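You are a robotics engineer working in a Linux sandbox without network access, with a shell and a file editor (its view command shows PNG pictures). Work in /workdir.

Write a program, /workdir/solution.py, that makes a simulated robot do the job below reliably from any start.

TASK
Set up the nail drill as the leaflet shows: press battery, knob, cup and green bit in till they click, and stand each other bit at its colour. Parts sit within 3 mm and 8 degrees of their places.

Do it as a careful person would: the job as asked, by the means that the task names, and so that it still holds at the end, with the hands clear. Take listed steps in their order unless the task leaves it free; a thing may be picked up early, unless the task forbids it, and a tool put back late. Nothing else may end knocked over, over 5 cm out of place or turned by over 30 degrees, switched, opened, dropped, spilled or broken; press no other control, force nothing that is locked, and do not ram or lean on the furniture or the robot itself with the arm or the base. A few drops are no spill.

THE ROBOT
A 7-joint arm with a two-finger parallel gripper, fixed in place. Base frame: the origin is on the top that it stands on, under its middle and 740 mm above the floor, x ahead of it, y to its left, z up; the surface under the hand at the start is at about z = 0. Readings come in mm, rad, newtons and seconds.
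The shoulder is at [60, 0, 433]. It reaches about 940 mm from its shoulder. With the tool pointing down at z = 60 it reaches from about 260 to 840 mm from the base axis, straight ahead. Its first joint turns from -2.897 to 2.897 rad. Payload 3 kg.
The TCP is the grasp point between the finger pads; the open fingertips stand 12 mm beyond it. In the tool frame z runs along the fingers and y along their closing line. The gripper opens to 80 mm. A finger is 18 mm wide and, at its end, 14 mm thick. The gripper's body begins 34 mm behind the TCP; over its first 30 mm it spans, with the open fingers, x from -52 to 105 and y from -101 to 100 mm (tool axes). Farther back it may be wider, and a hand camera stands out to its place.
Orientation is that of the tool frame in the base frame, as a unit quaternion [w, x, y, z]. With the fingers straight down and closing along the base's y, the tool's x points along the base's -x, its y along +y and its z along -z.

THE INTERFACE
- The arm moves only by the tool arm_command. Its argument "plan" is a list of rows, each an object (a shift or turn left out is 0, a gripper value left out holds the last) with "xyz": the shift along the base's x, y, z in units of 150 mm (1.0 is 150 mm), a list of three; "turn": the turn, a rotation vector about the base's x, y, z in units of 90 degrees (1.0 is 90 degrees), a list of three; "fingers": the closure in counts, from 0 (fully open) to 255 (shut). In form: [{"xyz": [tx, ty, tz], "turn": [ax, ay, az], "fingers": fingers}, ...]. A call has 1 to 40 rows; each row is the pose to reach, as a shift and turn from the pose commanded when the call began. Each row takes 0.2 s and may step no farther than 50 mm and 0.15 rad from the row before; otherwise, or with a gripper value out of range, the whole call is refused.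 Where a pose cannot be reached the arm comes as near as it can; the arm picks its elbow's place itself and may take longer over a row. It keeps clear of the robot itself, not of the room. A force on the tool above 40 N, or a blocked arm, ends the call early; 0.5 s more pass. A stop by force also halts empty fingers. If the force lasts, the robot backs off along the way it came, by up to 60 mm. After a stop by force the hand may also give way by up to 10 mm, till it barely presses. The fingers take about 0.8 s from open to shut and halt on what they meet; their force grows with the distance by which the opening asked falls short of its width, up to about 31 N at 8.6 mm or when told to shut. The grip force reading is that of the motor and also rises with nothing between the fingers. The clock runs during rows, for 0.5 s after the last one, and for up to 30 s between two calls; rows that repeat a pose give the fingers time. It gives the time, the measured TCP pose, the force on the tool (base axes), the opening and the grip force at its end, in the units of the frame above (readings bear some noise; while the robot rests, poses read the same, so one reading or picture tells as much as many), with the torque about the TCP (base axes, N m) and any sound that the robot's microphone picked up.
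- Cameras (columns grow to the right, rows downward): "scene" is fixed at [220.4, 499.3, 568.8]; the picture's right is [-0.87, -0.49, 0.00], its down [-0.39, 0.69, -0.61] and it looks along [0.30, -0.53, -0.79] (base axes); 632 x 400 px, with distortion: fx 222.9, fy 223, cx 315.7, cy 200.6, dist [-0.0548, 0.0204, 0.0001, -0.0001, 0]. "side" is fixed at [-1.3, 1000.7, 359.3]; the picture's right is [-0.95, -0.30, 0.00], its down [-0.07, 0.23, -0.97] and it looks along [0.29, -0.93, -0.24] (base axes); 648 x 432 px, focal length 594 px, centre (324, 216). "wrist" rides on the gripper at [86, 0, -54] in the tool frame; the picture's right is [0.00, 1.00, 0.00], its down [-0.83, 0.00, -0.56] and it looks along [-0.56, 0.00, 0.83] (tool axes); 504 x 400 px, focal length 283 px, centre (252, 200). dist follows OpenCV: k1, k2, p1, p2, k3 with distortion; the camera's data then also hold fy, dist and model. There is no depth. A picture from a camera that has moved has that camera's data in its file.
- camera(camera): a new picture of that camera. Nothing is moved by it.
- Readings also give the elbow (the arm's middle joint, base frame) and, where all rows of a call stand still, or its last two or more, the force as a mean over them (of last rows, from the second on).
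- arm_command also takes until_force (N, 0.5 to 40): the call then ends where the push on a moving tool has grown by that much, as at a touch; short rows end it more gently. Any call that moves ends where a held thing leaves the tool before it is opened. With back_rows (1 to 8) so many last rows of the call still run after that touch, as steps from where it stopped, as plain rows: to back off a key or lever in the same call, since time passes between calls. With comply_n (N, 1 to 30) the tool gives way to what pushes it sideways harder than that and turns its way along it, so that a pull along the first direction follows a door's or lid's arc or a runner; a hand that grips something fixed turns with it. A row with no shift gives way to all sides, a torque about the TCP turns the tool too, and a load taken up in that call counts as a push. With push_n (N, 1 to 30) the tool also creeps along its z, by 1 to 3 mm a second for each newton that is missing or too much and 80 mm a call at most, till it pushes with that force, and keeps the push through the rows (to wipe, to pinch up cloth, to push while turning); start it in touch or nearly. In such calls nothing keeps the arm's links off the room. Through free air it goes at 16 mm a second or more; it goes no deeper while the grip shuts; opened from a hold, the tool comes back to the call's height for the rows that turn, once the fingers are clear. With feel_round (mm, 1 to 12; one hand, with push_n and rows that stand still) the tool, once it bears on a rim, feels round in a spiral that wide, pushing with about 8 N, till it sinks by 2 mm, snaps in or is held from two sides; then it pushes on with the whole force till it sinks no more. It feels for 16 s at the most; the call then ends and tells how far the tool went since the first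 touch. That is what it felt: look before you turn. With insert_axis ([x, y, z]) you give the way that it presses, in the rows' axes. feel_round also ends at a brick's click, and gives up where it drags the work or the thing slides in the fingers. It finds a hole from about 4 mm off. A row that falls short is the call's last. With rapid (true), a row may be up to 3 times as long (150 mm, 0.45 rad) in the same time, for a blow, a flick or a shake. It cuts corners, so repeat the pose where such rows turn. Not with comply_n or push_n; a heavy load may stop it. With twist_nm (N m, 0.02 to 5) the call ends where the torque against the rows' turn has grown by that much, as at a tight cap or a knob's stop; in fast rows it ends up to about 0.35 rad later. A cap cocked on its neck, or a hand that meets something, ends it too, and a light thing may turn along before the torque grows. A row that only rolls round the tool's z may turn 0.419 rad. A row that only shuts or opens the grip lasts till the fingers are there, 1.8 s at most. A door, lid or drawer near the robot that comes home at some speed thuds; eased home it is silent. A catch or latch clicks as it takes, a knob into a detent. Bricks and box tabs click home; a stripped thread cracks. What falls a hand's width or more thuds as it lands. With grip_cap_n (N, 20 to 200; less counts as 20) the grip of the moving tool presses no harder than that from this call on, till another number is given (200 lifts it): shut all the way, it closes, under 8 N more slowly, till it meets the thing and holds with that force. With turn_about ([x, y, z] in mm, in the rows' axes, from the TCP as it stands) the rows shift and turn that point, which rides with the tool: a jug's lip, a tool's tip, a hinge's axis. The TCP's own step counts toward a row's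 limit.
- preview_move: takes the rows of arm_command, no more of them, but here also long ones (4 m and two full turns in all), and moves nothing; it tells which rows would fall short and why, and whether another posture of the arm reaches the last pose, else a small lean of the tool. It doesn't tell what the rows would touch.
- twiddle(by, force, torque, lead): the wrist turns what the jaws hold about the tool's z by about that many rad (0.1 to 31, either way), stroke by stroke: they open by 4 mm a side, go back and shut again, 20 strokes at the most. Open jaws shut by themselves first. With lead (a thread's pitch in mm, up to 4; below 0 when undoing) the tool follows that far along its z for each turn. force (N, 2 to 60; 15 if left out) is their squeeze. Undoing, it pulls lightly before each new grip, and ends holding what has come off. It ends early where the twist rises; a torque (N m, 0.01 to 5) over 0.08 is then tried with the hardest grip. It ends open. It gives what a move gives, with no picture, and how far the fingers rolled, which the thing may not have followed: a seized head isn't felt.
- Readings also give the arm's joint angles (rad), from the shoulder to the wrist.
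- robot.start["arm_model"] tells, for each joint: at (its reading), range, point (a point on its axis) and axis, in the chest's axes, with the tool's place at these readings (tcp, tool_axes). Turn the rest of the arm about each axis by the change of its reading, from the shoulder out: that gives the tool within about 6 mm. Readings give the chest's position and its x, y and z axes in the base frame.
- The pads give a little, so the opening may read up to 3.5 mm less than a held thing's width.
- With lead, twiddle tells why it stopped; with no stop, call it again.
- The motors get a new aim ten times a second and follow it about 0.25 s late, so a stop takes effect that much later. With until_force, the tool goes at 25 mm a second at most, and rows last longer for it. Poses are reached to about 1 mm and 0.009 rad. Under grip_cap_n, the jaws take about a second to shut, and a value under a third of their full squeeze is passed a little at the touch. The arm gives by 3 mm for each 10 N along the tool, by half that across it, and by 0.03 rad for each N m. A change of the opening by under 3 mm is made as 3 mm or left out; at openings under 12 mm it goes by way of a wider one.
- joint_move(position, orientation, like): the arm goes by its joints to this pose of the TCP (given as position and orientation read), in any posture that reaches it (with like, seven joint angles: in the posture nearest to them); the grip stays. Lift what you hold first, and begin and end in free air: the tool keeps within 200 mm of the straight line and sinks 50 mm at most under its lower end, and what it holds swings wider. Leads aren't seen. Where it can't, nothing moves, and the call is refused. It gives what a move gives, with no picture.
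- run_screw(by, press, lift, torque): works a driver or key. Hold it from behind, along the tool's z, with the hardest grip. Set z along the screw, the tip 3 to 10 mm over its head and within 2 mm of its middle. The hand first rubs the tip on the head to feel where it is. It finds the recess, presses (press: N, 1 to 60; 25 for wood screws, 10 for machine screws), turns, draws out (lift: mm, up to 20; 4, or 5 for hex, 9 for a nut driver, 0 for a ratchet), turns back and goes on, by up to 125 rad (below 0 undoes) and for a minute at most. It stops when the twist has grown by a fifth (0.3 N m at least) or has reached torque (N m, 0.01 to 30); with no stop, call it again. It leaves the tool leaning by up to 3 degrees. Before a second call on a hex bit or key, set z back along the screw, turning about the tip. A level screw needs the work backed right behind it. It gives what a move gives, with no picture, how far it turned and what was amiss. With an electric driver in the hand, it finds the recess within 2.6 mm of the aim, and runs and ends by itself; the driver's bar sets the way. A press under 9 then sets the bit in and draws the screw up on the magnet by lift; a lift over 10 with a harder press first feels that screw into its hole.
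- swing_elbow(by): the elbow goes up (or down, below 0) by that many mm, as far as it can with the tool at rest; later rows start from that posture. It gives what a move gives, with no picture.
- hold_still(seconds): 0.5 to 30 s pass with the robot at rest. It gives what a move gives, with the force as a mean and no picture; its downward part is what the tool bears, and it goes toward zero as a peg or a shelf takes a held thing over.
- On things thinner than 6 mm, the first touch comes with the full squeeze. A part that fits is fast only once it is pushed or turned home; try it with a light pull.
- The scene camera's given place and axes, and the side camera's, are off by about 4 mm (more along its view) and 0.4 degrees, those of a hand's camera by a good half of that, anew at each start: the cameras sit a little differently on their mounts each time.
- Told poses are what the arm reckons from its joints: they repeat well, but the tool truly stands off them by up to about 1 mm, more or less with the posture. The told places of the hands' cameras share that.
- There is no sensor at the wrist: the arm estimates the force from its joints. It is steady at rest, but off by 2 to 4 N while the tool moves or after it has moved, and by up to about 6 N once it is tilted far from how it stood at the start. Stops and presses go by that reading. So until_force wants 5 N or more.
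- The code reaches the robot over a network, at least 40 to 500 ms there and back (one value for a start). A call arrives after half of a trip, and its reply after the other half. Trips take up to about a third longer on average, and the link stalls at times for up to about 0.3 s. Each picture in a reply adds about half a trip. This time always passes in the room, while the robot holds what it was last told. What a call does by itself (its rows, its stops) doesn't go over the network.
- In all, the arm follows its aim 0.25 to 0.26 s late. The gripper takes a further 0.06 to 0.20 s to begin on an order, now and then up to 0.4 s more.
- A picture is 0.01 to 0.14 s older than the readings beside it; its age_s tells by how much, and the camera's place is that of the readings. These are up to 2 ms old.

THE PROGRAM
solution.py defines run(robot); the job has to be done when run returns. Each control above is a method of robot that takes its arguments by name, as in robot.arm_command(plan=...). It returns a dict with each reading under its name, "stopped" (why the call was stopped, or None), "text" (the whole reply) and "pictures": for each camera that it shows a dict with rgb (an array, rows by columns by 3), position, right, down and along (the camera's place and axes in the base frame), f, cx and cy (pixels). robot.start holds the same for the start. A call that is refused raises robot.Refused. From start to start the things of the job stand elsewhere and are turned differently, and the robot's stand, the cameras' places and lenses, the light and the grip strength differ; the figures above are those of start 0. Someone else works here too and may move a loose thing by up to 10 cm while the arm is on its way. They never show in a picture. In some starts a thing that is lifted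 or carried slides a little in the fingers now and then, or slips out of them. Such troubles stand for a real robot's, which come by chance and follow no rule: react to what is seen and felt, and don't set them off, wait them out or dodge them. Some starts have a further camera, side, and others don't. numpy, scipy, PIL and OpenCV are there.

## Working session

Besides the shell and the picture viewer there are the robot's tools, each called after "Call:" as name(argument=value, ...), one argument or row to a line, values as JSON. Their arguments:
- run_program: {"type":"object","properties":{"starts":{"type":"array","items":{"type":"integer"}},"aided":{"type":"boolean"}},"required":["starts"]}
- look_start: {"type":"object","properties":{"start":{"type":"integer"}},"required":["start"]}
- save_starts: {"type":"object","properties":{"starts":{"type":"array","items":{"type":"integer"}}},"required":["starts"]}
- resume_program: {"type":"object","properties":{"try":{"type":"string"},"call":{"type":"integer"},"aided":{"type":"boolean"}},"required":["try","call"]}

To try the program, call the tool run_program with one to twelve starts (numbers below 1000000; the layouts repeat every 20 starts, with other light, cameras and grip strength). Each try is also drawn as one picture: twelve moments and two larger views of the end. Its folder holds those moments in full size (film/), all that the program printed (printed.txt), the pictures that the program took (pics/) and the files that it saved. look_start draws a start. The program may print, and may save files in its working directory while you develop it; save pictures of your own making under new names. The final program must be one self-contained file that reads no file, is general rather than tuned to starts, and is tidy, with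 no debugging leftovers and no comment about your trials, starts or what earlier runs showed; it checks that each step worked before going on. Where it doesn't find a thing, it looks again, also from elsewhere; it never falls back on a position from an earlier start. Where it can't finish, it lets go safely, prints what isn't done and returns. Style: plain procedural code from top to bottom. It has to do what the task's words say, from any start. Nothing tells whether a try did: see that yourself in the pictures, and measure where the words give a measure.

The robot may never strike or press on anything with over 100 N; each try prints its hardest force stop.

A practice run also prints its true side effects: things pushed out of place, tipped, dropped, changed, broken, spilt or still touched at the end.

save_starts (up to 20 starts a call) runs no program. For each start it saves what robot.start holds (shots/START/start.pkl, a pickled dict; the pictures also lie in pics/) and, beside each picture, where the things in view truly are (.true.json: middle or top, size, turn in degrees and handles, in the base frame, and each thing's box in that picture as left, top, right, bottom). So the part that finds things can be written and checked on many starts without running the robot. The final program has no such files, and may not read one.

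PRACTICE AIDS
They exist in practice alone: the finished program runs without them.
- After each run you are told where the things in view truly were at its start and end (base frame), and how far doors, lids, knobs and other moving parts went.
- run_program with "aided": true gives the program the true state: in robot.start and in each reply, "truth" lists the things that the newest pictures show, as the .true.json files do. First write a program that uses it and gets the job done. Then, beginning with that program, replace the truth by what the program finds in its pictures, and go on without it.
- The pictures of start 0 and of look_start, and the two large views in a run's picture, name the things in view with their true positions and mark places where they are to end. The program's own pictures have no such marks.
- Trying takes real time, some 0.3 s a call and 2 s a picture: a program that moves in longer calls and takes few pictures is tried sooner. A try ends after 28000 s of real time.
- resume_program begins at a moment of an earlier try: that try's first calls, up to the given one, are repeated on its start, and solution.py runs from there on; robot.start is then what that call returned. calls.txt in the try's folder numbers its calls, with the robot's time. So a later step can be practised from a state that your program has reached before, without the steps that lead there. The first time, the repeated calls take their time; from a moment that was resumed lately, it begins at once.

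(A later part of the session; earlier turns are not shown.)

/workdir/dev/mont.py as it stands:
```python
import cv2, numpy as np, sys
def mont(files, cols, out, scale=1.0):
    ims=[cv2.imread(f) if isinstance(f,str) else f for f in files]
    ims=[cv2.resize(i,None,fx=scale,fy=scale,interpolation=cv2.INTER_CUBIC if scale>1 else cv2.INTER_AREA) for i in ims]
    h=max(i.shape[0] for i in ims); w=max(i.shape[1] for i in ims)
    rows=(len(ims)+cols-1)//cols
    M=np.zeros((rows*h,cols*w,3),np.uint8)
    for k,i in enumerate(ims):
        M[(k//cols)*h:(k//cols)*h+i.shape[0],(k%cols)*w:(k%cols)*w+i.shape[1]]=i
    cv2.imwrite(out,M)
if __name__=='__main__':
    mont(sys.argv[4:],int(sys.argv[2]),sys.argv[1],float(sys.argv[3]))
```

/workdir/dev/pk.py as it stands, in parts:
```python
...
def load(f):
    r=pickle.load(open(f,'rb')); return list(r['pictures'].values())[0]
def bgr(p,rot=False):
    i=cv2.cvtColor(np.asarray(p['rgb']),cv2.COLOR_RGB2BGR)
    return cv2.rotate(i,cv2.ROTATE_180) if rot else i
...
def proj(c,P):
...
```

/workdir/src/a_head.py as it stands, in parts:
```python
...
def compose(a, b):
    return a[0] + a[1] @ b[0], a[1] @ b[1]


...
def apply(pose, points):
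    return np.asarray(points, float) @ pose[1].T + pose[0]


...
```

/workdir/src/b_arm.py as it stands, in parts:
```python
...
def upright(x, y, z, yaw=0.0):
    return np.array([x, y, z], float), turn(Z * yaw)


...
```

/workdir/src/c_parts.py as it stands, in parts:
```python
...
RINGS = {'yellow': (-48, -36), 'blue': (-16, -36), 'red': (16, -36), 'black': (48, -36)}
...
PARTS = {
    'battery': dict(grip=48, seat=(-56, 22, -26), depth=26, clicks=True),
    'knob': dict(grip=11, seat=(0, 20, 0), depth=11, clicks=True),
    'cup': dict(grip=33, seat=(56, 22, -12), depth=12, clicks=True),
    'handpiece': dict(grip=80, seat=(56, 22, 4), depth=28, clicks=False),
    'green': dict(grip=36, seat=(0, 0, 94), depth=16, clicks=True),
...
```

Call:
run_program(
  starts=[100,101,110,114],
  aided=true,
)

```text
start 100: the program ran to its end; ended at 100 s after 75 calls; force stops 0; side effects: none; picture: runs/009_start100/film.png
truly, at the start (base frame, mm): nail drill dock middle [327.0, 165.0, 26.0], turned 162.0 degrees; drill handpiece middle [303.0, 368.0, 59.0], turned 82.0 degrees; polishing bit middle [310.0, -129.0, 28.0], turned 100.0 degrees; polishing bit middle [178.0, -70.0, 29.0], turned 100.0 degrees; polishing bit middle [334.0, -42.0, 29.0], turned 100.0 degrees; polishing bit middle [257.0, -56.0, 27.0], turned 100.0 degrees; drill battery pack middle [195.0, 454.0, 49.0], turned -78.0 degrees; speed knob middle [209.0, 376.0, 29.0], turned 82.0 degrees; handpiece cup middle [485.0, 463.0, 15.0], turned 63.0 degrees; polishing bit middle [226.0, -143.0, 30.0], turned 100.0 degrees; nail drill parts board middle [249.0, 411.0, 10.0], turned -98.0 degrees; nail drill leaflet middle [554.0, 199.0, 133.0], turned -90.0 degrees
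truly, at the end (base frame, mm): nail drill dock middle [327.0, 165.0, 26.0], turned 162.0 degrees; drill handpiece middle [303.0, 368.0, 59.0], turned 82.0 degrees; polishing bit middle [310.0, -129.0, 28.0], turned 100.0 degrees; polishing bit middle [178.0, -70.0, 29.0], turned 100.0 degrees; polishing bit middle [334.0, -42.0, 29.0], turned 100.0 degrees; polishing bit middle [257.0, -56.0, 27.0], turned 100.0 degrees; drill battery pack middle [195.0, 454.0, 49.0], turned -78.0 degrees; speed knob middle [209.0, 376.0, 29.0], turned 82.0 degrees; handpiece cup middle [485.0, 463.0, 15.0], turned 63.0 degrees; polishing bit middle [226.0, -143.0, 30.0], turned 100.0 degrees; nail drill parts board middle [263.0, -96.0, 10.0], turned -80.0 degrees; nail drill leaflet middle [554.0, 199.0, 133.0], turned -90.0 degrees

start 101: the program ran to its end; ended at 109 s after 85 calls; force stops 0; side effects: none; picture: runs/009_start101/film.png
truly, at the start (base frame, mm): nail drill dock middle [371.0, -43.0, 26.0], turned 145.0 degrees; drill handpiece middle [558.0, 81.0, 59.0], turned 42.0 degrees; polishing bit middle [216.0, -249.0, 28.0], turned 47.0 degrees; polishing bit middle [240.0, -72.0, 7.0], turned 84.0 degrees; polishing bit middle [299.0, -216.0, 29.0], turned 47.0 degrees; polishing bit middle [242.0, -162.0, 27.0], turned 47.0 degrees; drill battery pack middle [531.0, 218.0, 49.0], turned -118.0 degrees; speed knob middle [492.0, 149.0, 29.0], turned 42.0 degrees; handpiece cup middle [611.0, 135.0, 30.0], turned 42.0 degrees; polishing bit middle [154.0, -189.0, 30.0], turned 47.0 degrees; nail drill leaflet middle [630.0, -172.0, 133.0], turned -132.0 degrees; nail drill parts board middle [545.0, 149.0, 10.0], turned -138.0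 degrees; nail drill parts board middle [214.0, -191.0, 10.0], turned -133.0 degrees
truly, at the end (base frame, mm): nail drill dock middle [371.0, -43.0, 26.0], turned 145.0 degrees; drill handpiece middle [558.0, 81.0, 59.0], turned 42.0 degrees; polishing bit middle [216.0, -249.0, 28.0], turned 47.0 degrees; polishing bit middle [240.0, -72.0, 7.0], turned 84.0 degrees; polishing bit middle [299.0, -216.0, 29.0], turned 47.0 degrees; polishing bit middle [242.0, -162.0, 27.0], turned 47.0 degrees; drill battery pack middle [531.0, 218.0, 49.0], turned -118.0 degrees; speed knob middle [492.0, 149.0, 29.0], turned 42.0 degrees; handpiece cup middle [611.0, 135.0, 30.0], turned 42.0 degrees; polishing bit middle [154.0, -189.0, 30.0], turned 47.0 degrees; nail drill parts board middle [214.0, -191.0, 10.0], turned -133.0 degrees; nail drill leaflet middle [630.0, -172.0, 133.0], turned -132.0 degrees

start 110: the program ran to its end; ended at 109 s after 77 calls; force stops 0; side effects: none; picture: runs/009_start110/film.png
truly, at the start (base frame, mm): nail drill dock middle [367.0, -91.0, 26.0], turned 177.0 degrees; drill handpiece middle [520.0, 26.0, 59.0], turned 39.0 degrees; polishing bit middle [115.0, -292.0, 28.0], turned 41.0 degrees; polishing bit middle [141.0, -129.0, 21.0], turned 89.0 degrees; polishing bit middle [201.0, -268.0, 29.0], turned 41.0 degrees; polishing bit middle [149.0, -209.0, 27.0], turned 41.0 degrees; drill battery pack middle [500.0, 163.0, 49.0], turned -121.0 degrees; speed knob middle [457.0, 97.0, 29.0], turned 39.0 degrees; handpiece cup middle [575.0, 77.0, 30.0], turned 39.0 degrees; polishing bit middle [60.0, -227.0, 30.0], turned 41.0 degrees; nail drill leaflet middle [573.0, -211.0, 133.0], turned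 -133.0 degrees
truly, at the end (base frame, mm): nail drill dock middle [367.0, -91.0, 26.0], turned 177.0 degrees; drill handpiece middle [520.0, 26.0, 59.0], turned 39.0 degrees; polishing bit middle [115.0, -292.0, 28.0], turned 41.0 degrees; polishing bit middle [141.0, -129.0, 21.0], turned 89.0 degrees; polishing bit middle [201.0, -268.0, 29.0], turned 41.0 degrees; polishing bit middle [149.0, -209.0, 27.0], turned 41.0 degrees; drill battery pack middle [500.0, 163.0, 49.0], turned -121.0 degrees; speed knob middle [457.0, 97.0, 29.0], turned 39.0 degrees; handpiece cup middle [575.0, 77.0, 30.0], turned 39.0 degrees; polishing bit middle [60.0, -227.0, 30.0], turned 41.0 degrees; nail drill parts board middle [119.0, -235.0, 10.0], turned -139.0 degrees
no view blue

start 114: the program ran to its end; ended at 125 s after 86 calls; force stops 0; side effects: none; picture: runs/009_start114/film.png
truly, at the start (base frame, mm): nail drill dock middle [399.0, 2.0, 26.0], turned 156.0 degrees; drill handpiece middle [544.0, 89.0, 59.0], turned 33.0 degrees; polishing bit middle [186.0, -235.0, 28.0], turned 53.0 degrees; polishing bit middle [231.0, -42.0, 7.0], turned -126.0 degrees; polishing bit middle [265.0, -193.0, 29.0], turned 53.0 degrees; polishing bit middle [241.0, -59.0, 5.0], turned 57.0 degrees; drill battery pack middle [536.0, 228.0, 49.0], turned -127.0 degrees; speed knob middle [487.0, 166.0, 29.0], turned 33.0 degrees; handpiece cup middle [604.0, 134.0, 30.0], turned 33.0 degrees; polishing bit middle [118.0, -183.0, 30.0], turned 53.0 degrees; nail drill leaflet middle [586.0, -168.0, 133.0], turned -133.0 degrees; nail drill parts board middle [178.0, -178.0, 10.0], turned -127.0 degrees
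truly, at the end (base frame, mm): nail drill dock middle [399.0, 2.0, 26.0], turned 156.0 degrees; drill handpiece middle [544.0, 89.0, 59.0], turned 33.0 degrees; polishing bit middle [186.0, -235.0, 28.0], turned 53.0 degrees; polishing bit middle [231.0, -42.0, 7.0], turned -126.0 degrees; polishing bit middle [265.0, -193.0, 29.0], turned 53.0 degrees; polishing bit middle [241.0, -59.0, 5.0], turned 57.0 degrees; drill battery pack middle [536.0, 228.0, 49.0], turned -127.0 degrees; speed knob middle [487.0, 166.0, 29.0], turned 33.0 degrees; handpiece cup middle [604.0, 134.0, 30.0], turned 33.0 degrees; polishing bit middle [118.0, -183.0, 30.0], turned 53.0 degrees; nail drill parts board middle [178.0, -178.0, 10.0], turned -127.0 degrees; nail drill leaflet middle [586.0, -168.0, 133.0], turned -133.0 degrees
```

Call:
run_program(
  starts=[103,107,109,112,115,116,117,119],
  aided=true,
)

```text
start 103: the program ran to its end; ended at 113 s after 77 calls; force stops 0; side effects: none; picture: runs/010_start103/film.png
truly, at the start (base frame, mm): nail drill dock middle [335.0, 217.0, 26.0], turned 8.0 degrees; drill handpiece middle [331.0, 461.0, 59.0], turned 84.0 degrees; polishing bit middle [290.0, -12.0, 28.0], turned 90.0 degrees; polishing bit middle [170.0, 69.0, 29.0], turned 90.0 degrees; polishing bit middle [329.0, 69.0, 29.0], turned 90.0 degrees; polishing bit middle [250.0, 69.0, 27.0], turned 90.0 degrees; drill battery pack middle [220.0, 543.0, 49.0], turned -76.0 degrees; speed knob middle [236.0, 466.0, 29.0], turned 84.0 degrees; handpiece cup middle [415.0, 542.0, 21.0], turned 3.0 degrees; polishing bit middle [205.0, -11.0, 30.0], turned 90.0 degrees; nail drill parts board middle [275.0, 502.0, 10.0], turned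 -96.0 degrees; nail drill leaflet middle [579.0, 242.0, 133.0], turned -89.0 degrees; nail drill parts board middle [250.0, 29.0, 10.0], turned -90.0 degrees
truly, at the end (base frame, mm): nail drill dock middle [335.0, 217.0, 26.0], turned 8.0 degrees; drill handpiece middle [331.0, 461.0, 59.0], turned 84.0 degrees; polishing bit middle [290.0, -12.0, 28.0], turned 90.0 degrees; polishing bit middle [170.0, 69.0, 29.0], turned 90.0 degrees; polishing bit middle [329.0, 69.0, 29.0], turned 90.0 degrees; polishing bit middle [250.0, 69.0, 27.0], turned 90.0 degrees; drill battery pack middle [220.0, 543.0, 49.0], turned -76.0 degrees; speed knob middle [236.0, 466.0, 29.0], turned 84.0 degrees; handpiece cup middle [415.0, 542.0, 21.0], turned 3.0 degrees; polishing bit middle [205.0, -11.0, 30.0], turned 90.0 degrees; nail drill parts board middle [250.0, 29.0, 10.0], turned -90.0 degrees; nail drill leaflet middle [579.0, 242.0, 133.0], turned -89.0 degrees

start 107: the program ran to its end; ended at 123 s after 78 calls; force stops 0; side effects: none; picture: runs/010_start107/film.png
truly, at the start (base frame, mm): nail drill dock middle [291.0, 168.0, 26.0], turned -69.0 degrees; drill handpiece middle [316.0, 388.0, 59.0], turned 101.0 degrees; polishing bit middle [313.0, -132.0, 28.0], turned 92.0 degrees; polishing bit middle [189.0, -56.0, 29.0], turned 92.0 degrees; polishing bit middle [348.0, -49.0, 29.0], turned 92.0 degrees; polishing bit middle [221.0, 21.0, 5.0], turned -120.0 degrees; drill battery pack middle [185.0, 435.0, 49.0], turned -59.0 degrees; speed knob middle [224.0, 366.0, 29.0], turned 101.0 degrees; handpiece cup middle [415.0, 456.0, 15.0], turned 96.0 degrees; polishing bit middle [228.0, -134.0, 30.0], turned 92.0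 degrees; nail drill leaflet middle [565.0, 142.0, 133.0], turned -89.0 degrees; nail drill parts board middle [271.0, -92.0, 10.0], turned -88.0 degrees
truly, at the end (base frame, mm): nail drill dock middle [291.0, 168.0, 26.0], turned -69.0 degrees; drill handpiece middle [316.0, 388.0, 59.0], turned 101.0 degrees; polishing bit middle [313.0, -132.0, 28.0], turned 92.0 degrees; polishing bit middle [189.0, -56.0, 29.0], turned 92.0 degrees; polishing bit middle [348.0, -49.0, 29.0], turned 92.0 degrees; polishing bit middle [221.0, 21.0, 5.0], turned -120.0 degrees; drill battery pack middle [185.0, 435.0, 49.0], turned -59.0 degrees; speed knob middle [224.0, 366.0, 29.0], turned 101.0 degrees; handpiece cup middle [415.0, 456.0, 15.0], turned 96.0 degrees; polishing bit middle [228.0, -134.0, 30.0], turned 92.0 degrees; nail drill parts board middle [271.0, -92.0, 10.0], turned -88.0 degrees; nail drill leaflet middle [565.0, 142.0, 133.0], turned -89.0 degrees

start 109: the program ran to its end; ended at 99 s after 80 calls; force stops 0; side effects: none; picture: runs/010_start109/film.png
truly, at the start (base frame, mm): nail drill dock middle [384.0, -48.0, 26.0], turned -52.0 degrees; drill handpiece middle [564.0, 120.0, 59.0], turned 54.0 degrees; polishing bit middle [190.0, -239.0, 28.0], turned 47.0 degrees; polishing bit middle [157.0, -98.0, 29.0], turned 47.0 degrees; polishing bit middle [274.0, -205.0, 29.0], turned 47.0 degrees; polishing bit middle [317.0, -120.0, 5.0], turned -102.0 degrees; drill battery pack middle [508.0, 247.0, 49.0], turned -106.0 degrees; speed knob middle [484.0, 172.0, 29.0], turned 54.0 degrees; handpiece cup middle [676.0, 110.0, 17.0], turned -110.0 degrees; polishing bit middle [128.0, -180.0, 30.0], turned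 47.0 degrees; nail drill leaflet middle [646.0, -122.0, 133.0], turned -128.0 degrees; nail drill parts board middle [536.0, 183.0, 10.0], turned -126.0 degrees; nail drill parts board middle [188.0, -181.0, 10.0], turned -133.0 degrees
truly, at the end (base frame, mm): nail drill dock middle [384.0, -48.0, 26.0], turned -52.0 degrees; drill handpiece middle [564.0, 120.0, 59.0], turned 54.0 degrees; polishing bit middle [190.0, -239.0, 28.0], turned 47.0 degrees; polishing bit middle [157.0, -98.0, 29.0], turned 47.0 degrees; polishing bit middle [274.0, -205.0, 29.0], turned 47.0 degrees; drill battery pack middle [508.0, 247.0, 49.0], turned -106.0 degrees; speed knob middle [484.0, 172.0, 29.0], turned 54.0 degrees; handpiece cup middle [676.0, 110.0, 17.0], turned -110.0 degrees; polishing bit middle [128.0, -180.0, 30.0], turned 47.0 degrees; nail drill parts board middle [188.0, -181.0, 10.0], turned -133.0 degrees; nail drill leaflet middle [646.0, -122.0, 133.0], turned -128.0 degrees

start 112: the program ran to its end; ended at 105 s after 82 calls; force stops 0; side effects: none; picture: runs/010_start112/film.png
truly, at the start (base frame, mm): nail drill dock middle [430.0, -20.0, 26.0], turned 109.0 degrees; drill handpiece middle [590.0, 104.0, 59.0], turned 44.0 degrees; polishing bit middle [252.0, -218.0, 28.0], turned 42.0 degrees; polishing bit middle [232.0, -75.0, 29.0], turned 42.0 degrees; polishing bit middle [338.0, -193.0, 29.0], turned 42.0 degrees; polishing bit middle [285.0, -134.0, 27.0], turned 42.0 degrees; drill battery pack middle [558.0, 239.0, 49.0], turned -116.0 degrees; speed knob middle [521.0, 169.0, 29.0], turned 44.0 degrees; handpiece cup middle [660.0, 65.0, 20.0], turned -21.0 degrees; polishing bit middle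 [196.0, -154.0, 30.0], turned 42.0 degrees; nail drill parts board middle [574.0, 172.0, 10.0], turned -136.0 degrees; nail drill leaflet middle [533.0, -253.0, 133.0], turned -136.0 degrees; nail drill parts board middle [255.0, -161.0, 10.0], turned -138.0 degrees
truly, at the end (base frame, mm): nail drill dock middle [430.0, -20.0, 26.0], turned 109.0 degrees; drill handpiece middle [590.0, 104.0, 59.0], turned 44.0 degrees; polishing bit middle [252.0, -218.0, 28.0], turned 42.0 degrees; polishing bit middle [232.0, -75.0, 29.0], turned 42.0 degrees; polishing bit middle [338.0, -193.0, 29.0], turned 42.0 degrees; polishing bit middle [285.0, -134.0, 27.0], turned 42.0 degrees; drill battery pack middle [558.0, 239.0, 49.0], turned -116.0 degrees; speed knob middle [521.0, 169.0, 29.0], turned 44.0 degrees; handpiece cup middle [660.0, 65.0, 20.0], turned -21.0 degrees; polishing bit middle [196.0, -154.0, 30.0], turned 42.0 degrees; nail drill parts board middle [255.0, -161.0, 10.0], turned -138.0 degrees; nail drill leaflet middle [533.0, -253.0, 133.0], turned -136.0 degrees

start 115: the program ran to its end; ended at 106 s after 82 calls; force stops 0; side effects: none; picture: runs/010_start115/film.png
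truly, at the start (base frame, mm): nail drill dock middle [316.0, 149.0, 26.0], turned 9.0 degrees; drill handpiece middle [315.0, 324.0, 59.0], turned 100.0 degrees; polishing bit middle [302.0, -140.0, 28.0], turned 86.0 degrees; polishing bit middle [199.0, -55.0, 30.0], turned -9.0 degrees; polishing bit middle [347.0, -62.0, 29.0], turned 86.0 degrees; polishing bit middle [268.0, -57.0, 27.0], turned 86.0 degrees; drill battery pack middle [184.0, 372.0, 49.0], turned -60.0 degrees; speed knob middle [222.0, 302.0, 29.0], turned 100.0 degrees; handpiece cup middle [423.0, 388.0, 15.0], turned -114.0 degrees; polishing bit middle [217.0, -133.0, 30.0], turned 86.0 degrees; nail drill leaflet middle [562.0, 51.0, 133.0], turned -91.0 degrees; nail drill parts board middle [249.0, 348.0, 10.0], turned -80.0 degrees
truly, at the end (base frame, mm): nail drill dock middle [257.0, 128.0, 26.0], turned 10.0 degrees; drill handpiece middle [315.0, 324.0, 59.0], turned 100.0 degrees; polishing bit middle [302.0, -140.0, 28.0], turned 86.0 degrees; polishing bit middle [199.0, -55.0, 30.0], turned -9.0 degrees; polishing bit middle [347.0, -62.0, 29.0], turned 86.0 degrees; polishing bit middle [268.0, -57.0, 27.0], turned 86.0 degrees; drill battery pack middle [184.0, 372.0, 49.0], turned -60.0 degrees; speed knob middle [222.0, 302.0, 29.0], turned 100.0 degrees; handpiece cup middle [423.0, 388.0, 15.0], turned -114.0 degrees; polishing bit middle [217.0, -133.0, 30.0], turned 86.0 degrees; nail drill parts board middle [265.0, -97.0, 10.0], turned -94.0 degrees; nail drill leaflet middle [562.0, 51.0, 133.0], turned -91.0 degrees

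start 116: the program ran to its end; ended at 138 s after 84 calls; force stops 0; side effects: none; picture: runs/010_start116/film.png
truly, at the start (base frame, mm): nail drill dock middle [265.0, 104.0, 26.0], turned 163.0 degrees; drill handpiece middle [282.0, 276.0, 59.0], turned 83.0 degrees; polishing bit middle [247.0, -227.0, 28.0], turned 88.0 degrees; polishing bit middle [288.0, -147.0, 29.0], turned 88.0 degrees; polishing bit middle [195.0, -68.0, 5.0], turned 115.0 degrees; drill battery pack middle [172.0, 360.0, 49.0], turned -77.0 degrees; speed knob middle [187.0, 283.0, 29.0], turned 83.0 degrees; handpiece cup middle [287.0, 351.0, 30.0], turned 83.0 degrees; polishing bit middle [162.0, -224.0, 30.0], turned 88.0 degrees; nail drill parts board middle [227.0, 318.0, 10.0], turned -97.0 degrees
truly, at the end (base frame, mm): nail drill dock middle [265.0, 104.0, 26.0], turned 163.0 degrees; drill handpiece middle [282.0, 276.0, 59.0], turned 83.0 degrees; polishing bit middle [247.0, -227.0, 28.0], turned 88.0 degrees; polishing bit middle [288.0, -147.0, 29.0], turned 88.0 degrees; polishing bit middle [195.0, -68.0, 5.0], turned 115.0 degrees; drill battery pack middle [172.0, 360.0, 49.0], turned -77.0 degrees; speed knob middle [187.0, 283.0, 29.0], turned 83.0 degrees; handpiece cup middle [287.0, 351.0, 30.0], turned 83.0 degrees; polishing bit middle [162.0, -224.0, 30.0], turned 88.0 degrees; nail drill parts board middle [208.0, -185.0, 10.0], turned -92.0 degrees; nail drill leaflet middle [512.0, 87.0, 133.0], turned -86.0 degrees
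no view blue
travel failed yellow [-0.21  0.52 -0.67  2.86  1.05  0.62 -0.2 ] [-0.35  0.41 -0.37  2.65  0.07  0.52  0.56]
travel failed yellow [-0.21  0.52 -0.67  2.86  1.05  0.62 -0.2 ] [-0.13  0.74 -0.36  2.25 -0.19  1.08  0.  ]

start 117: the program ran to its end; ended at 100 s after 83 calls; force stops 0; side effects: none; picture: runs/010_start117/film.png
truly, at the start (base frame, mm): nail drill dock middle [353.0, 196.0, 26.0], turned -76.0 degrees; drill handpiece middle [318.0, 383.0, 59.0], turned 97.0 degrees; polishing bit middle [320.0, -123.0, 28.0], turned 90.0 degrees; polishing bit middle [173.0, 23.0, 7.0], turned 78.0 degrees; polishing bit middle [359.0, -42.0, 29.0], turned 90.0 degrees; polishing bit middle [299.0, 36.0, 5.0], turned -69.0 degrees; drill battery pack middle [190.0, 438.0, 49.0], turned -63.0 degrees; speed knob middle [224.0, 367.0, 29.0], turned 97.0 degrees; handpiece cup middle [304.0, 457.0, 30.0], turned 97.0 degrees; polishing bit middle [235.0, -122.0, 30.0], turned 90.0 degrees; nail drill parts board middle [254.0, 411.0, 10.0], turned -83.0 degrees
truly, at the end (base frame, mm): nail drill dock middle [353.0, 196.0, 26.0], turned -76.0 degrees; drill handpiece middle [318.0, 383.0, 59.0], turned 97.0 degrees; polishing bit middle [320.0, -123.0, 28.0], turned 90.0 degrees; polishing bit middle [173.0, 23.0, 7.0], turned 78.0 degrees; polishing bit middle [359.0, -42.0, 29.0], turned 90.0 degrees; polishing bit middle [299.0, 36.0, 5.0], turned -69.0 degrees; drill battery pack middle [190.0, 438.0, 49.0], turned -63.0 degrees; speed knob middle [224.0, 367.0, 29.0], turned 97.0 degrees; handpiece cup middle [304.0, 457.0, 30.0], turned 97.0 degrees; polishing bit middle [235.0, -122.0, 30.0], turned 90.0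 degrees; nail drill parts board middle [280.0, -82.0, 10.0], turned -90.0 degrees; nail drill leaflet middle [559.0, 118.0, 133.0], turned -86.0 degrees

start 119: the program ran to its end; ended at 140 s after 92 calls; force stops 0; side effects: none; picture: runs/010_start119/film.png
truly, at the start (base frame, mm): nail drill dock middle [260.0, -196.0, 26.0], turned -35.0 degrees; drill handpiece middle [438.0, -35.0, 59.0], turned 62.0 degrees; polishing bit middle [54.0, -382.0, 28.0], turned 48.0 degrees; polishing bit middle [54.0, -209.0, 21.0], turned 168.0 degrees; polishing bit middle [137.0, -348.0, 29.0], turned 48.0 degrees; polishing bit middle [79.0, -295.0, 27.0], turned 48.0 degrees; drill battery pack middle [365.0, 83.0, 49.0], turned -98.0 degrees; speed knob middle [352.0, 5.0, 29.0], turned 62.0 degrees; handpiece cup middle [469.0, 33.0, 30.0], turned 62.0 degrees; polishing bit middle [-8.0, -324.0, 30.0], turned 48.0 degrees; nail drill leaflet middle [435.0, -380.0, 133.0], turned -136.0 degrees; nail drill parts board middle [52.0, -324.0, 10.0], turned -132.0 degrees
truly, at the end (base frame, mm): nail drill dock middle [260.0, -196.0, 26.0], turned -35.0 degrees; drill handpiece middle [438.0, -35.0, 59.0], turned 62.0 degrees; polishing bit middle [54.0, -382.0, 28.0], turned 48.0 degrees; polishing bit middle [54.0, -209.0, 21.0], turned 168.0 degrees; polishing bit middle [137.0, -348.0, 29.0], turned 48.0 degrees; polishing bit middle [79.0, -295.0, 27.0], turned 48.0 degrees; drill battery pack middle [365.0, 83.0, 49.0], turned -98.0 degrees; speed knob middle [352.0, 5.0, 29.0], turned 62.0 degrees; handpiece cup middle [469.0, 33.0, 30.0], turned 62.0 degrees; polishing bit middle [-8.0, -324.0, 30.0], turned 48.0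 degrees; nail drill parts board middle [52.0, -324.0, 10.0], turned -132.0 degrees; nail drill leaflet middle [435.0, -380.0, 133.0], turned -136.0 degrees
```

```bash
cd /workdir; rm -f out/a.png; python -c "
import sys,os,glob; sys.path.insert(0,'dev')
from pk import *
mont([bgr(load(glob.glob(f'runs/*_start{s}/s{k}.pkl')[0]),True) for s in (110,114,119,116) for k in (4,3,2,1,0)],5,'out/a.png',0.78)
"
```

```text
(no output)
```

View /workdir/out/a.png

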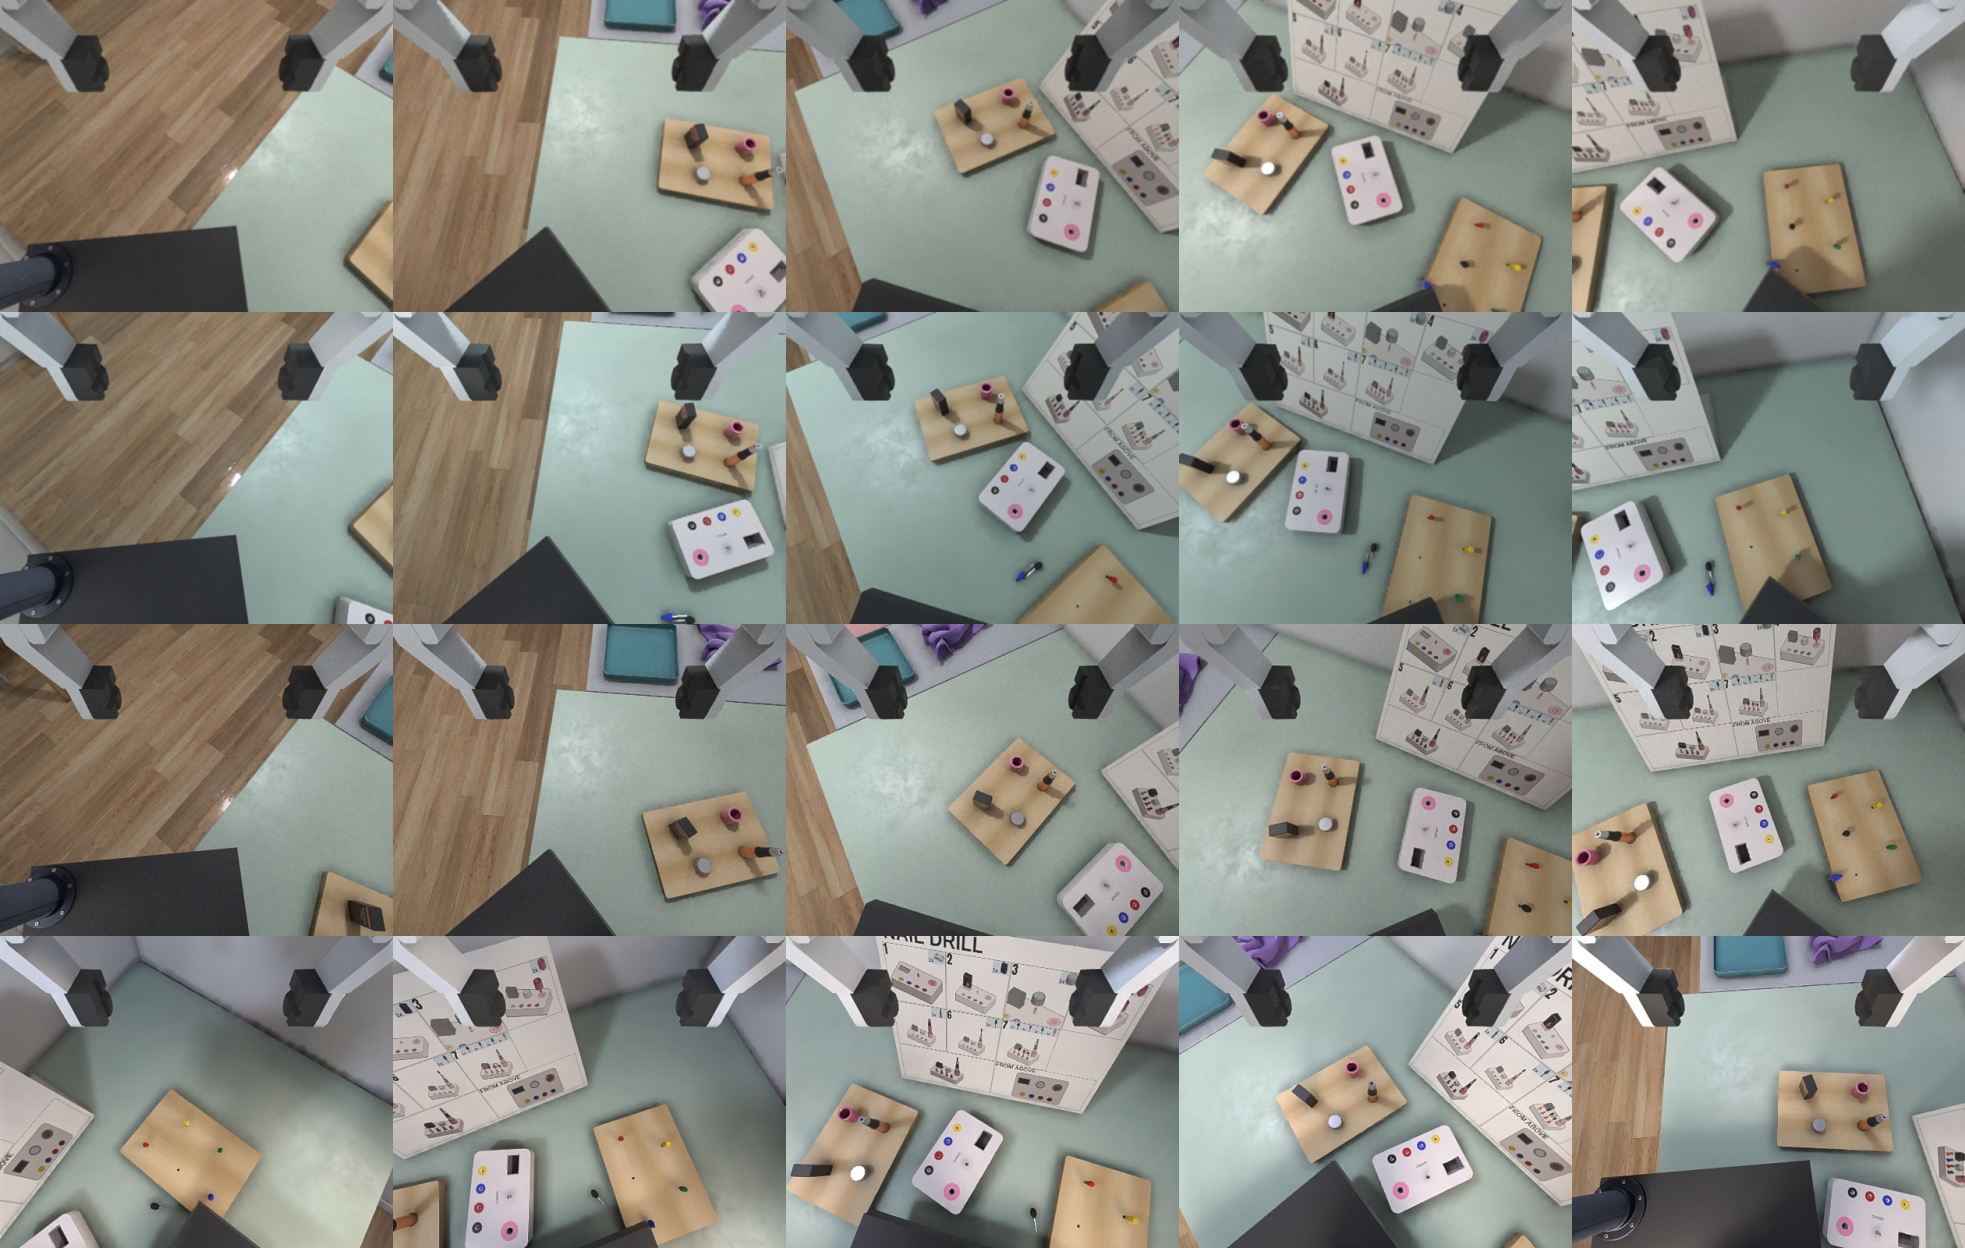

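```bash
cd /workdir; cat > dev/lib.py <<'EOF'
import sys,glob,pickle,os,time; sys.path.insert(0,'/workdir/dev')
from mont import mont
for _f in sorted(glob.glob('/workdir/src/*.py')): exec(compile(open(_f).read(),_f,'exec'))
np.set_printoptions(suppress=True,linewidth=170,precision=2)
NAMES={44:'black',46:'yellow',47:'red',48:'blue',49:'green'}
def tname(t):
    n=t['name']
    if 'polishing' in n: return NAMES[int(t['size'][2])]
    if 'knob' not in n and 'drill' not in n and 'handpiece' not in n: return None
    for k in ('battery','knob','cup','handpiece','dock','leaflet','board'):
        if k in n: return k
def rdir(s): return sorted(glob.glob(f'/workdir/runs/*_start{s}'))[0]
def truths(r,T=None):
    T={} if T is None else T
    for t in r['truth']:
        n=tname(t)
        if not n: continue
        c=np.array(t['centre'],float); yaw=np.radians(t['yaw'])
        if n=='board': n='first board' if np.arctan2(c[1],c[0])>0.15 else 'second board'
        if n=='leaflet': p=compose(upright(c[0],c[1],0,yaw+np.pi/2),upright(-96.5,0,0))
        elif n in PARTS: p=upright(c[0],c[1],t['foot_top_z'][0],yaw)
        else: p=upright(c[0],c[1],40 if n=='dock' else 20,yaw)
        T[n]=dict(t,pose=p)
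    return T
def rd(f): return pickle.load(open(f,'rb'))
STARTS=[100,101,110,114,103,107,109,112,115,116,117,119]
EOF
cat > dev/col.py <<'EOF'
exec(open('/workdir/dev/lib.py').read())
import pk
S={}
for s in STARTS:
    d=rdir(s); mats=[]
    for k in range(5):
        im=np.asarray(rd(f'{d}/s{k}.pkl')['pictures']['wrist']['rgb'],float)[::4,::4].reshape(-1,3); m=(im[:,1]>im[:,0]*1.04)&(im[:,1]>im[:,2]*1.0)&(im[:,1]>60)&(im[:,0]>im[:,1]*.6)
        mats.append(im[m])
    mat=np.median(np.log(np.vstack(mats))-np.log(np.vstack(mats))[:,1:2],0)
    print(s,np.exp(mat),[np.exp(np.median(np.log(m)-np.log(m)[:,1:2],0))[[0,2]] for m in mats if len(m)>500],np.median(np.vstack(mats)[:,1]))
    gain=np.exp(-mat)*(0.87,1,0.93)
    for f in glob.glob(d+'/*.pkl'):
        r=rd(f); p=r['pictures']['wrist']; T=truths(r); im=cv2.GaussianBlur(np.asarray(p['rgb'],np.float32),(0,0),1)*gain.astype(np.float32); n0=os.path.basename(f)[:-5]
        def add(c,P):
            u=pk.proj(p,np.array([P]))[0]
            if 5<u[0]<499 and 5<u[1]<270:
                v=im[int(u[1]),int(u[0])]; S.setdefault(c,[]).append(np.r_[v,np.median(im[...,1])])
        for n,t in T.items():
            if t['tilt']>5 or (n!=n0 and not (n0 in('dock',) and 'board' in n)): continue
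            P=t['pose']
            if n=='dock':
                for c,a in RINGS.items():
                    for o in ((6,0),(-6,0)): add('ring '+c,apply(P,(a[0]+o[0],a[1]+o[1],0)))
                add('ring pink',apply(P,(67,22,0))); add('white',apply(P,(-30,0,0))); add('white',apply(P,(70,-10,0))); add('mat',apply(P,(0,100,-40)));add('mat',apply(P,(0,-100,-40)))
            elif 'board' in n:
                for o in ((0,0),(60,100),(-60,-100)): add('wood',apply(P,(*o,0)))
            else:
                for z in {'battery':(20,57),'knob':(18,),'cup':(22,),'handpiece':(35,75,100)}.get(n,(37,)): add(n+str(z),apply(P,Z*z))
for c,v in sorted(S.items()):
    v=np.array(v); h=cv2.cvtColor((v[None,:,:3]/255).astype(np.float32),cv2.COLOR_RGB2HSV)[0]; hh=np.where(h[:,0]>290,h[:,0]-360,h[:,0]); q=[3,15,50,85,97]
    print(f'{c:13s}{len(v):4d} H',np.percentile(hh,q).round(),'S',np.percentile(h[:,1],q),'V',np.percentile(h[:,2],q),'rel',np.percentile(v[:,:3].max(1)/v[:,3],q))
EOF
python dev/col.py
```

```text
100 [0.92 1.   0.96] [array([0.93, 0.97]), array([0.93, 0.97]), array([0.92, 0.96]), array([0.92, 0.96]), array([0.92, 0.95])] 127.0
101 [0.94 1.   0.86] [array([0.94, 0.86]), array([0.94, 0.86]), array([0.94, 0.86]), array([0.95, 0.86]), array([0.95, 0.87])] 121.0
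110 [0.92 1.   0.94] [array([0.92, 0.93]), array([0.92, 0.94]), array([0.92, 0.94]), array([0.92, 0.94]), array([0.92, 0.95])] 159.0
114 [0.87 1.   0.97] [array([0.86, 0.96]), array([0.86, 0.96]), array([0.87, 0.97]), array([0.88, 0.97]), array([0.88, 0.97])] 153.0
103 [0.94 1.   0.93] [array([0.94, 0.94]), array([0.94, 0.94]), array([0.93, 0.93]), array([0.93, 0.92]), array([0.93, 0.92])] 139.0
107 [0.9  1.   0.97] [array([0.89, 0.97]), array([0.9 , 0.97]), array([0.89, 0.97]), array([0.91, 0.97]), array([0.92, 0.97])] 139.0
109 [0.91 1.   0.92] [array([0.9 , 0.91]), array([0.91, 0.92]), array([0.91, 0.92]), array([0.91, 0.92]), array([0.91, 0.93])] 155.0
112 [0.95 1.   0.91] [array([0.96, 0.91]), array([0.96, 0.91]), array([0.95, 0.91]), array([0.95, 0.9 ]), array([0.95, 0.9 ])] 154.0
115 [0.88 1.   0.98] [array([0.89, 0.98]), array([0.88, 0.98]), array([0.87, 0.99]), array([0.88, 0.98]), array([0.88, 0.97])] 115.0
116 [0.92 1.   0.97] [array([0.92, 0.98]), array([0.92, 0.98]), array([0.92, 0.97]), array([0.92, 0.96]), array([0.93, 0.95])] 154.0
117 [0.93 1.   0.95] [array([0.93, 0.95]), array([0.93, 0.95]), array([0.93, 0.95]), array([0.93, 0.94]), array([0.93, 0.93])] 138.0
119 [0.92 1.   0.95] [array([0.92, 0.95]), array([0.92, 0.95]), array([0.92, 0.95]), array([0.92, 0.95]), array([0.92, 0.96])] 155.0
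battery20      24 H [-17.   2.  39. 204. 231.] S [0.05 0.08 0.16 0.35 0.36] V [0.12 0.16 0.26 0.4  0.52] rel [0.23 0.31 0.39 0.67 0.92]
battery57      24 H [ 30. 197. 212. 227. 253.] S [0.02 0.04 0.08 0.1  0.11] V [0.12 0.16 0.21 0.25 0.29] rel [0.25 0.29 0.35 0.41 0.46]
black37        14 H [ 38.  64. 175. 194. 203.] S [0.02 0.03 0.05 0.07 0.11] V [0.06 0.07 0.13 0.17 0.18] rel [0.15 0.18 0.28 0.31 0.32]
blue37         13 H [231. 231. 232. 232. 232.] S [0.72 0.73 0.74 0.76 0.77] V [0.27 0.29 0.43 0.57 0.58] rel [0.58 0.69 1.08 1.38 1.48]
cup22          12 H [-24. -22. -18. -16. -10.] S [0.38 0.4  0.44 0.67 0.68] V [0.12 0.14 0.43 0.6  0.65] rel [0.23 0.26 0.83 1.13 1.2 ]
green37        24 H [130. 134. 136. 137. 138.] S [0.62 0.65 0.68 0.71 0.73] V [0.21 0.23 0.28 0.41 0.48] rel [0.51 0.53 0.66 0.89 1.01]
handpiece100   24 H [ 64.  94. 140. 181. 189.] S [0.02 0.04 0.07 0.09 0.11] V [0.25 0.32 0.43 0.53 0.55] rel [0.43 0.59 0.83 0.97 1.03]
handpiece35    24 H [22. 23. 25. 32. 48.] S [0.13 0.2  0.57 0.6  0.63] V [0.14 0.15 0.47 0.57 0.64] rel [0.25 0.28 0.88 0.99 1.06]
handpiece75    24 H [ 34.  45.  58. 106. 175.] S [0.02 0.04 0.08 0.14 0.19] V [0.1  0.12 0.15 0.37 0.46] rel [0.21 0.22 0.29 0.67 0.77]
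knob18         24 H [ 34. 142. 197. 204. 230.] S [0.02 0.03 0.06 0.09 0.13] V [0.22 0.26 0.46 0.88 0.99] rel [0.41 0.67 0.87 1.43 1.68]
mat           110 H [ 57. 131. 149. 159. 194.] S [0.02 0.08 0.12 0.14 0.15] V [0.29 0.43 0.55 0.71 0.78] rel [0.67 0.8  1.08 1.24 1.41]
red37          24 H [-4. -3. -2. -1.  3.] S [0.7  0.74 0.77 0.78 0.8 ] V [0.27 0.31 0.39 0.53 0.62] rel [0.6  0.62 0.85 1.03 1.12]
ring black    122 H [ 38.  55. 186. 207. 220.] S [0.01 0.02 0.04 0.07 0.13] V [0.11 0.15 0.23 0.43 0.58] rel [0.22 0.27 0.41 0.92 1.14]
ring blue     140 H [230. 232. 232. 233. 234.] S [0.2  0.42 0.65 0.75 0.78] V [0.43 0.53 0.63 0.69 0.73] rel [0.81 1.09 1.16 1.29 1.46]
ring pink      57 H [-30. -29. -27. -24. -16.] S [0.13 0.27 0.36 0.38 0.4 ] V [0.51 0.6  0.69 0.77 0.83] rel [1.02 1.15 1.32 1.42 1.61]
ring red      139 H [-5. -3. -2. -1.  4.] S [0.18 0.4  0.62 0.73 0.76] V [0.38 0.47 0.58 0.65 0.74] rel [0.77 0.97 1.06 1.22 1.45]
ring yellow   106 H [49. 50. 51. 52. 53.] S [0.2  0.42 0.66 0.78 0.82] V [0.47 0.58 0.71 0.78 0.81] rel [0.98 1.17 1.32 1.46 1.57]
white         126 H [ 39.  73. 171. 199. 215.] S [0.01 0.01 0.02 0.03 0.07] V [0.48 0.58 0.71 0.81 0.9 ] rel [0.98 1.17 1.3  1.49 1.74]
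wood           66 H [38. 39. 41. 43. 44.] S [0.24 0.25 0.3  0.35 0.38] V [0.34 0.47 0.6  0.76 0.86] rel [0.74 0.98 1.2  1.34 1.61]
yellow37       24 H [48. 49. 51. 52. 52.] S [0.79 0.8  0.82 0.86 0.88] V [0.32 0.39 0.6  0.7  0.75] rel [0.77 0.82 1.3  1.38 1.41]
```

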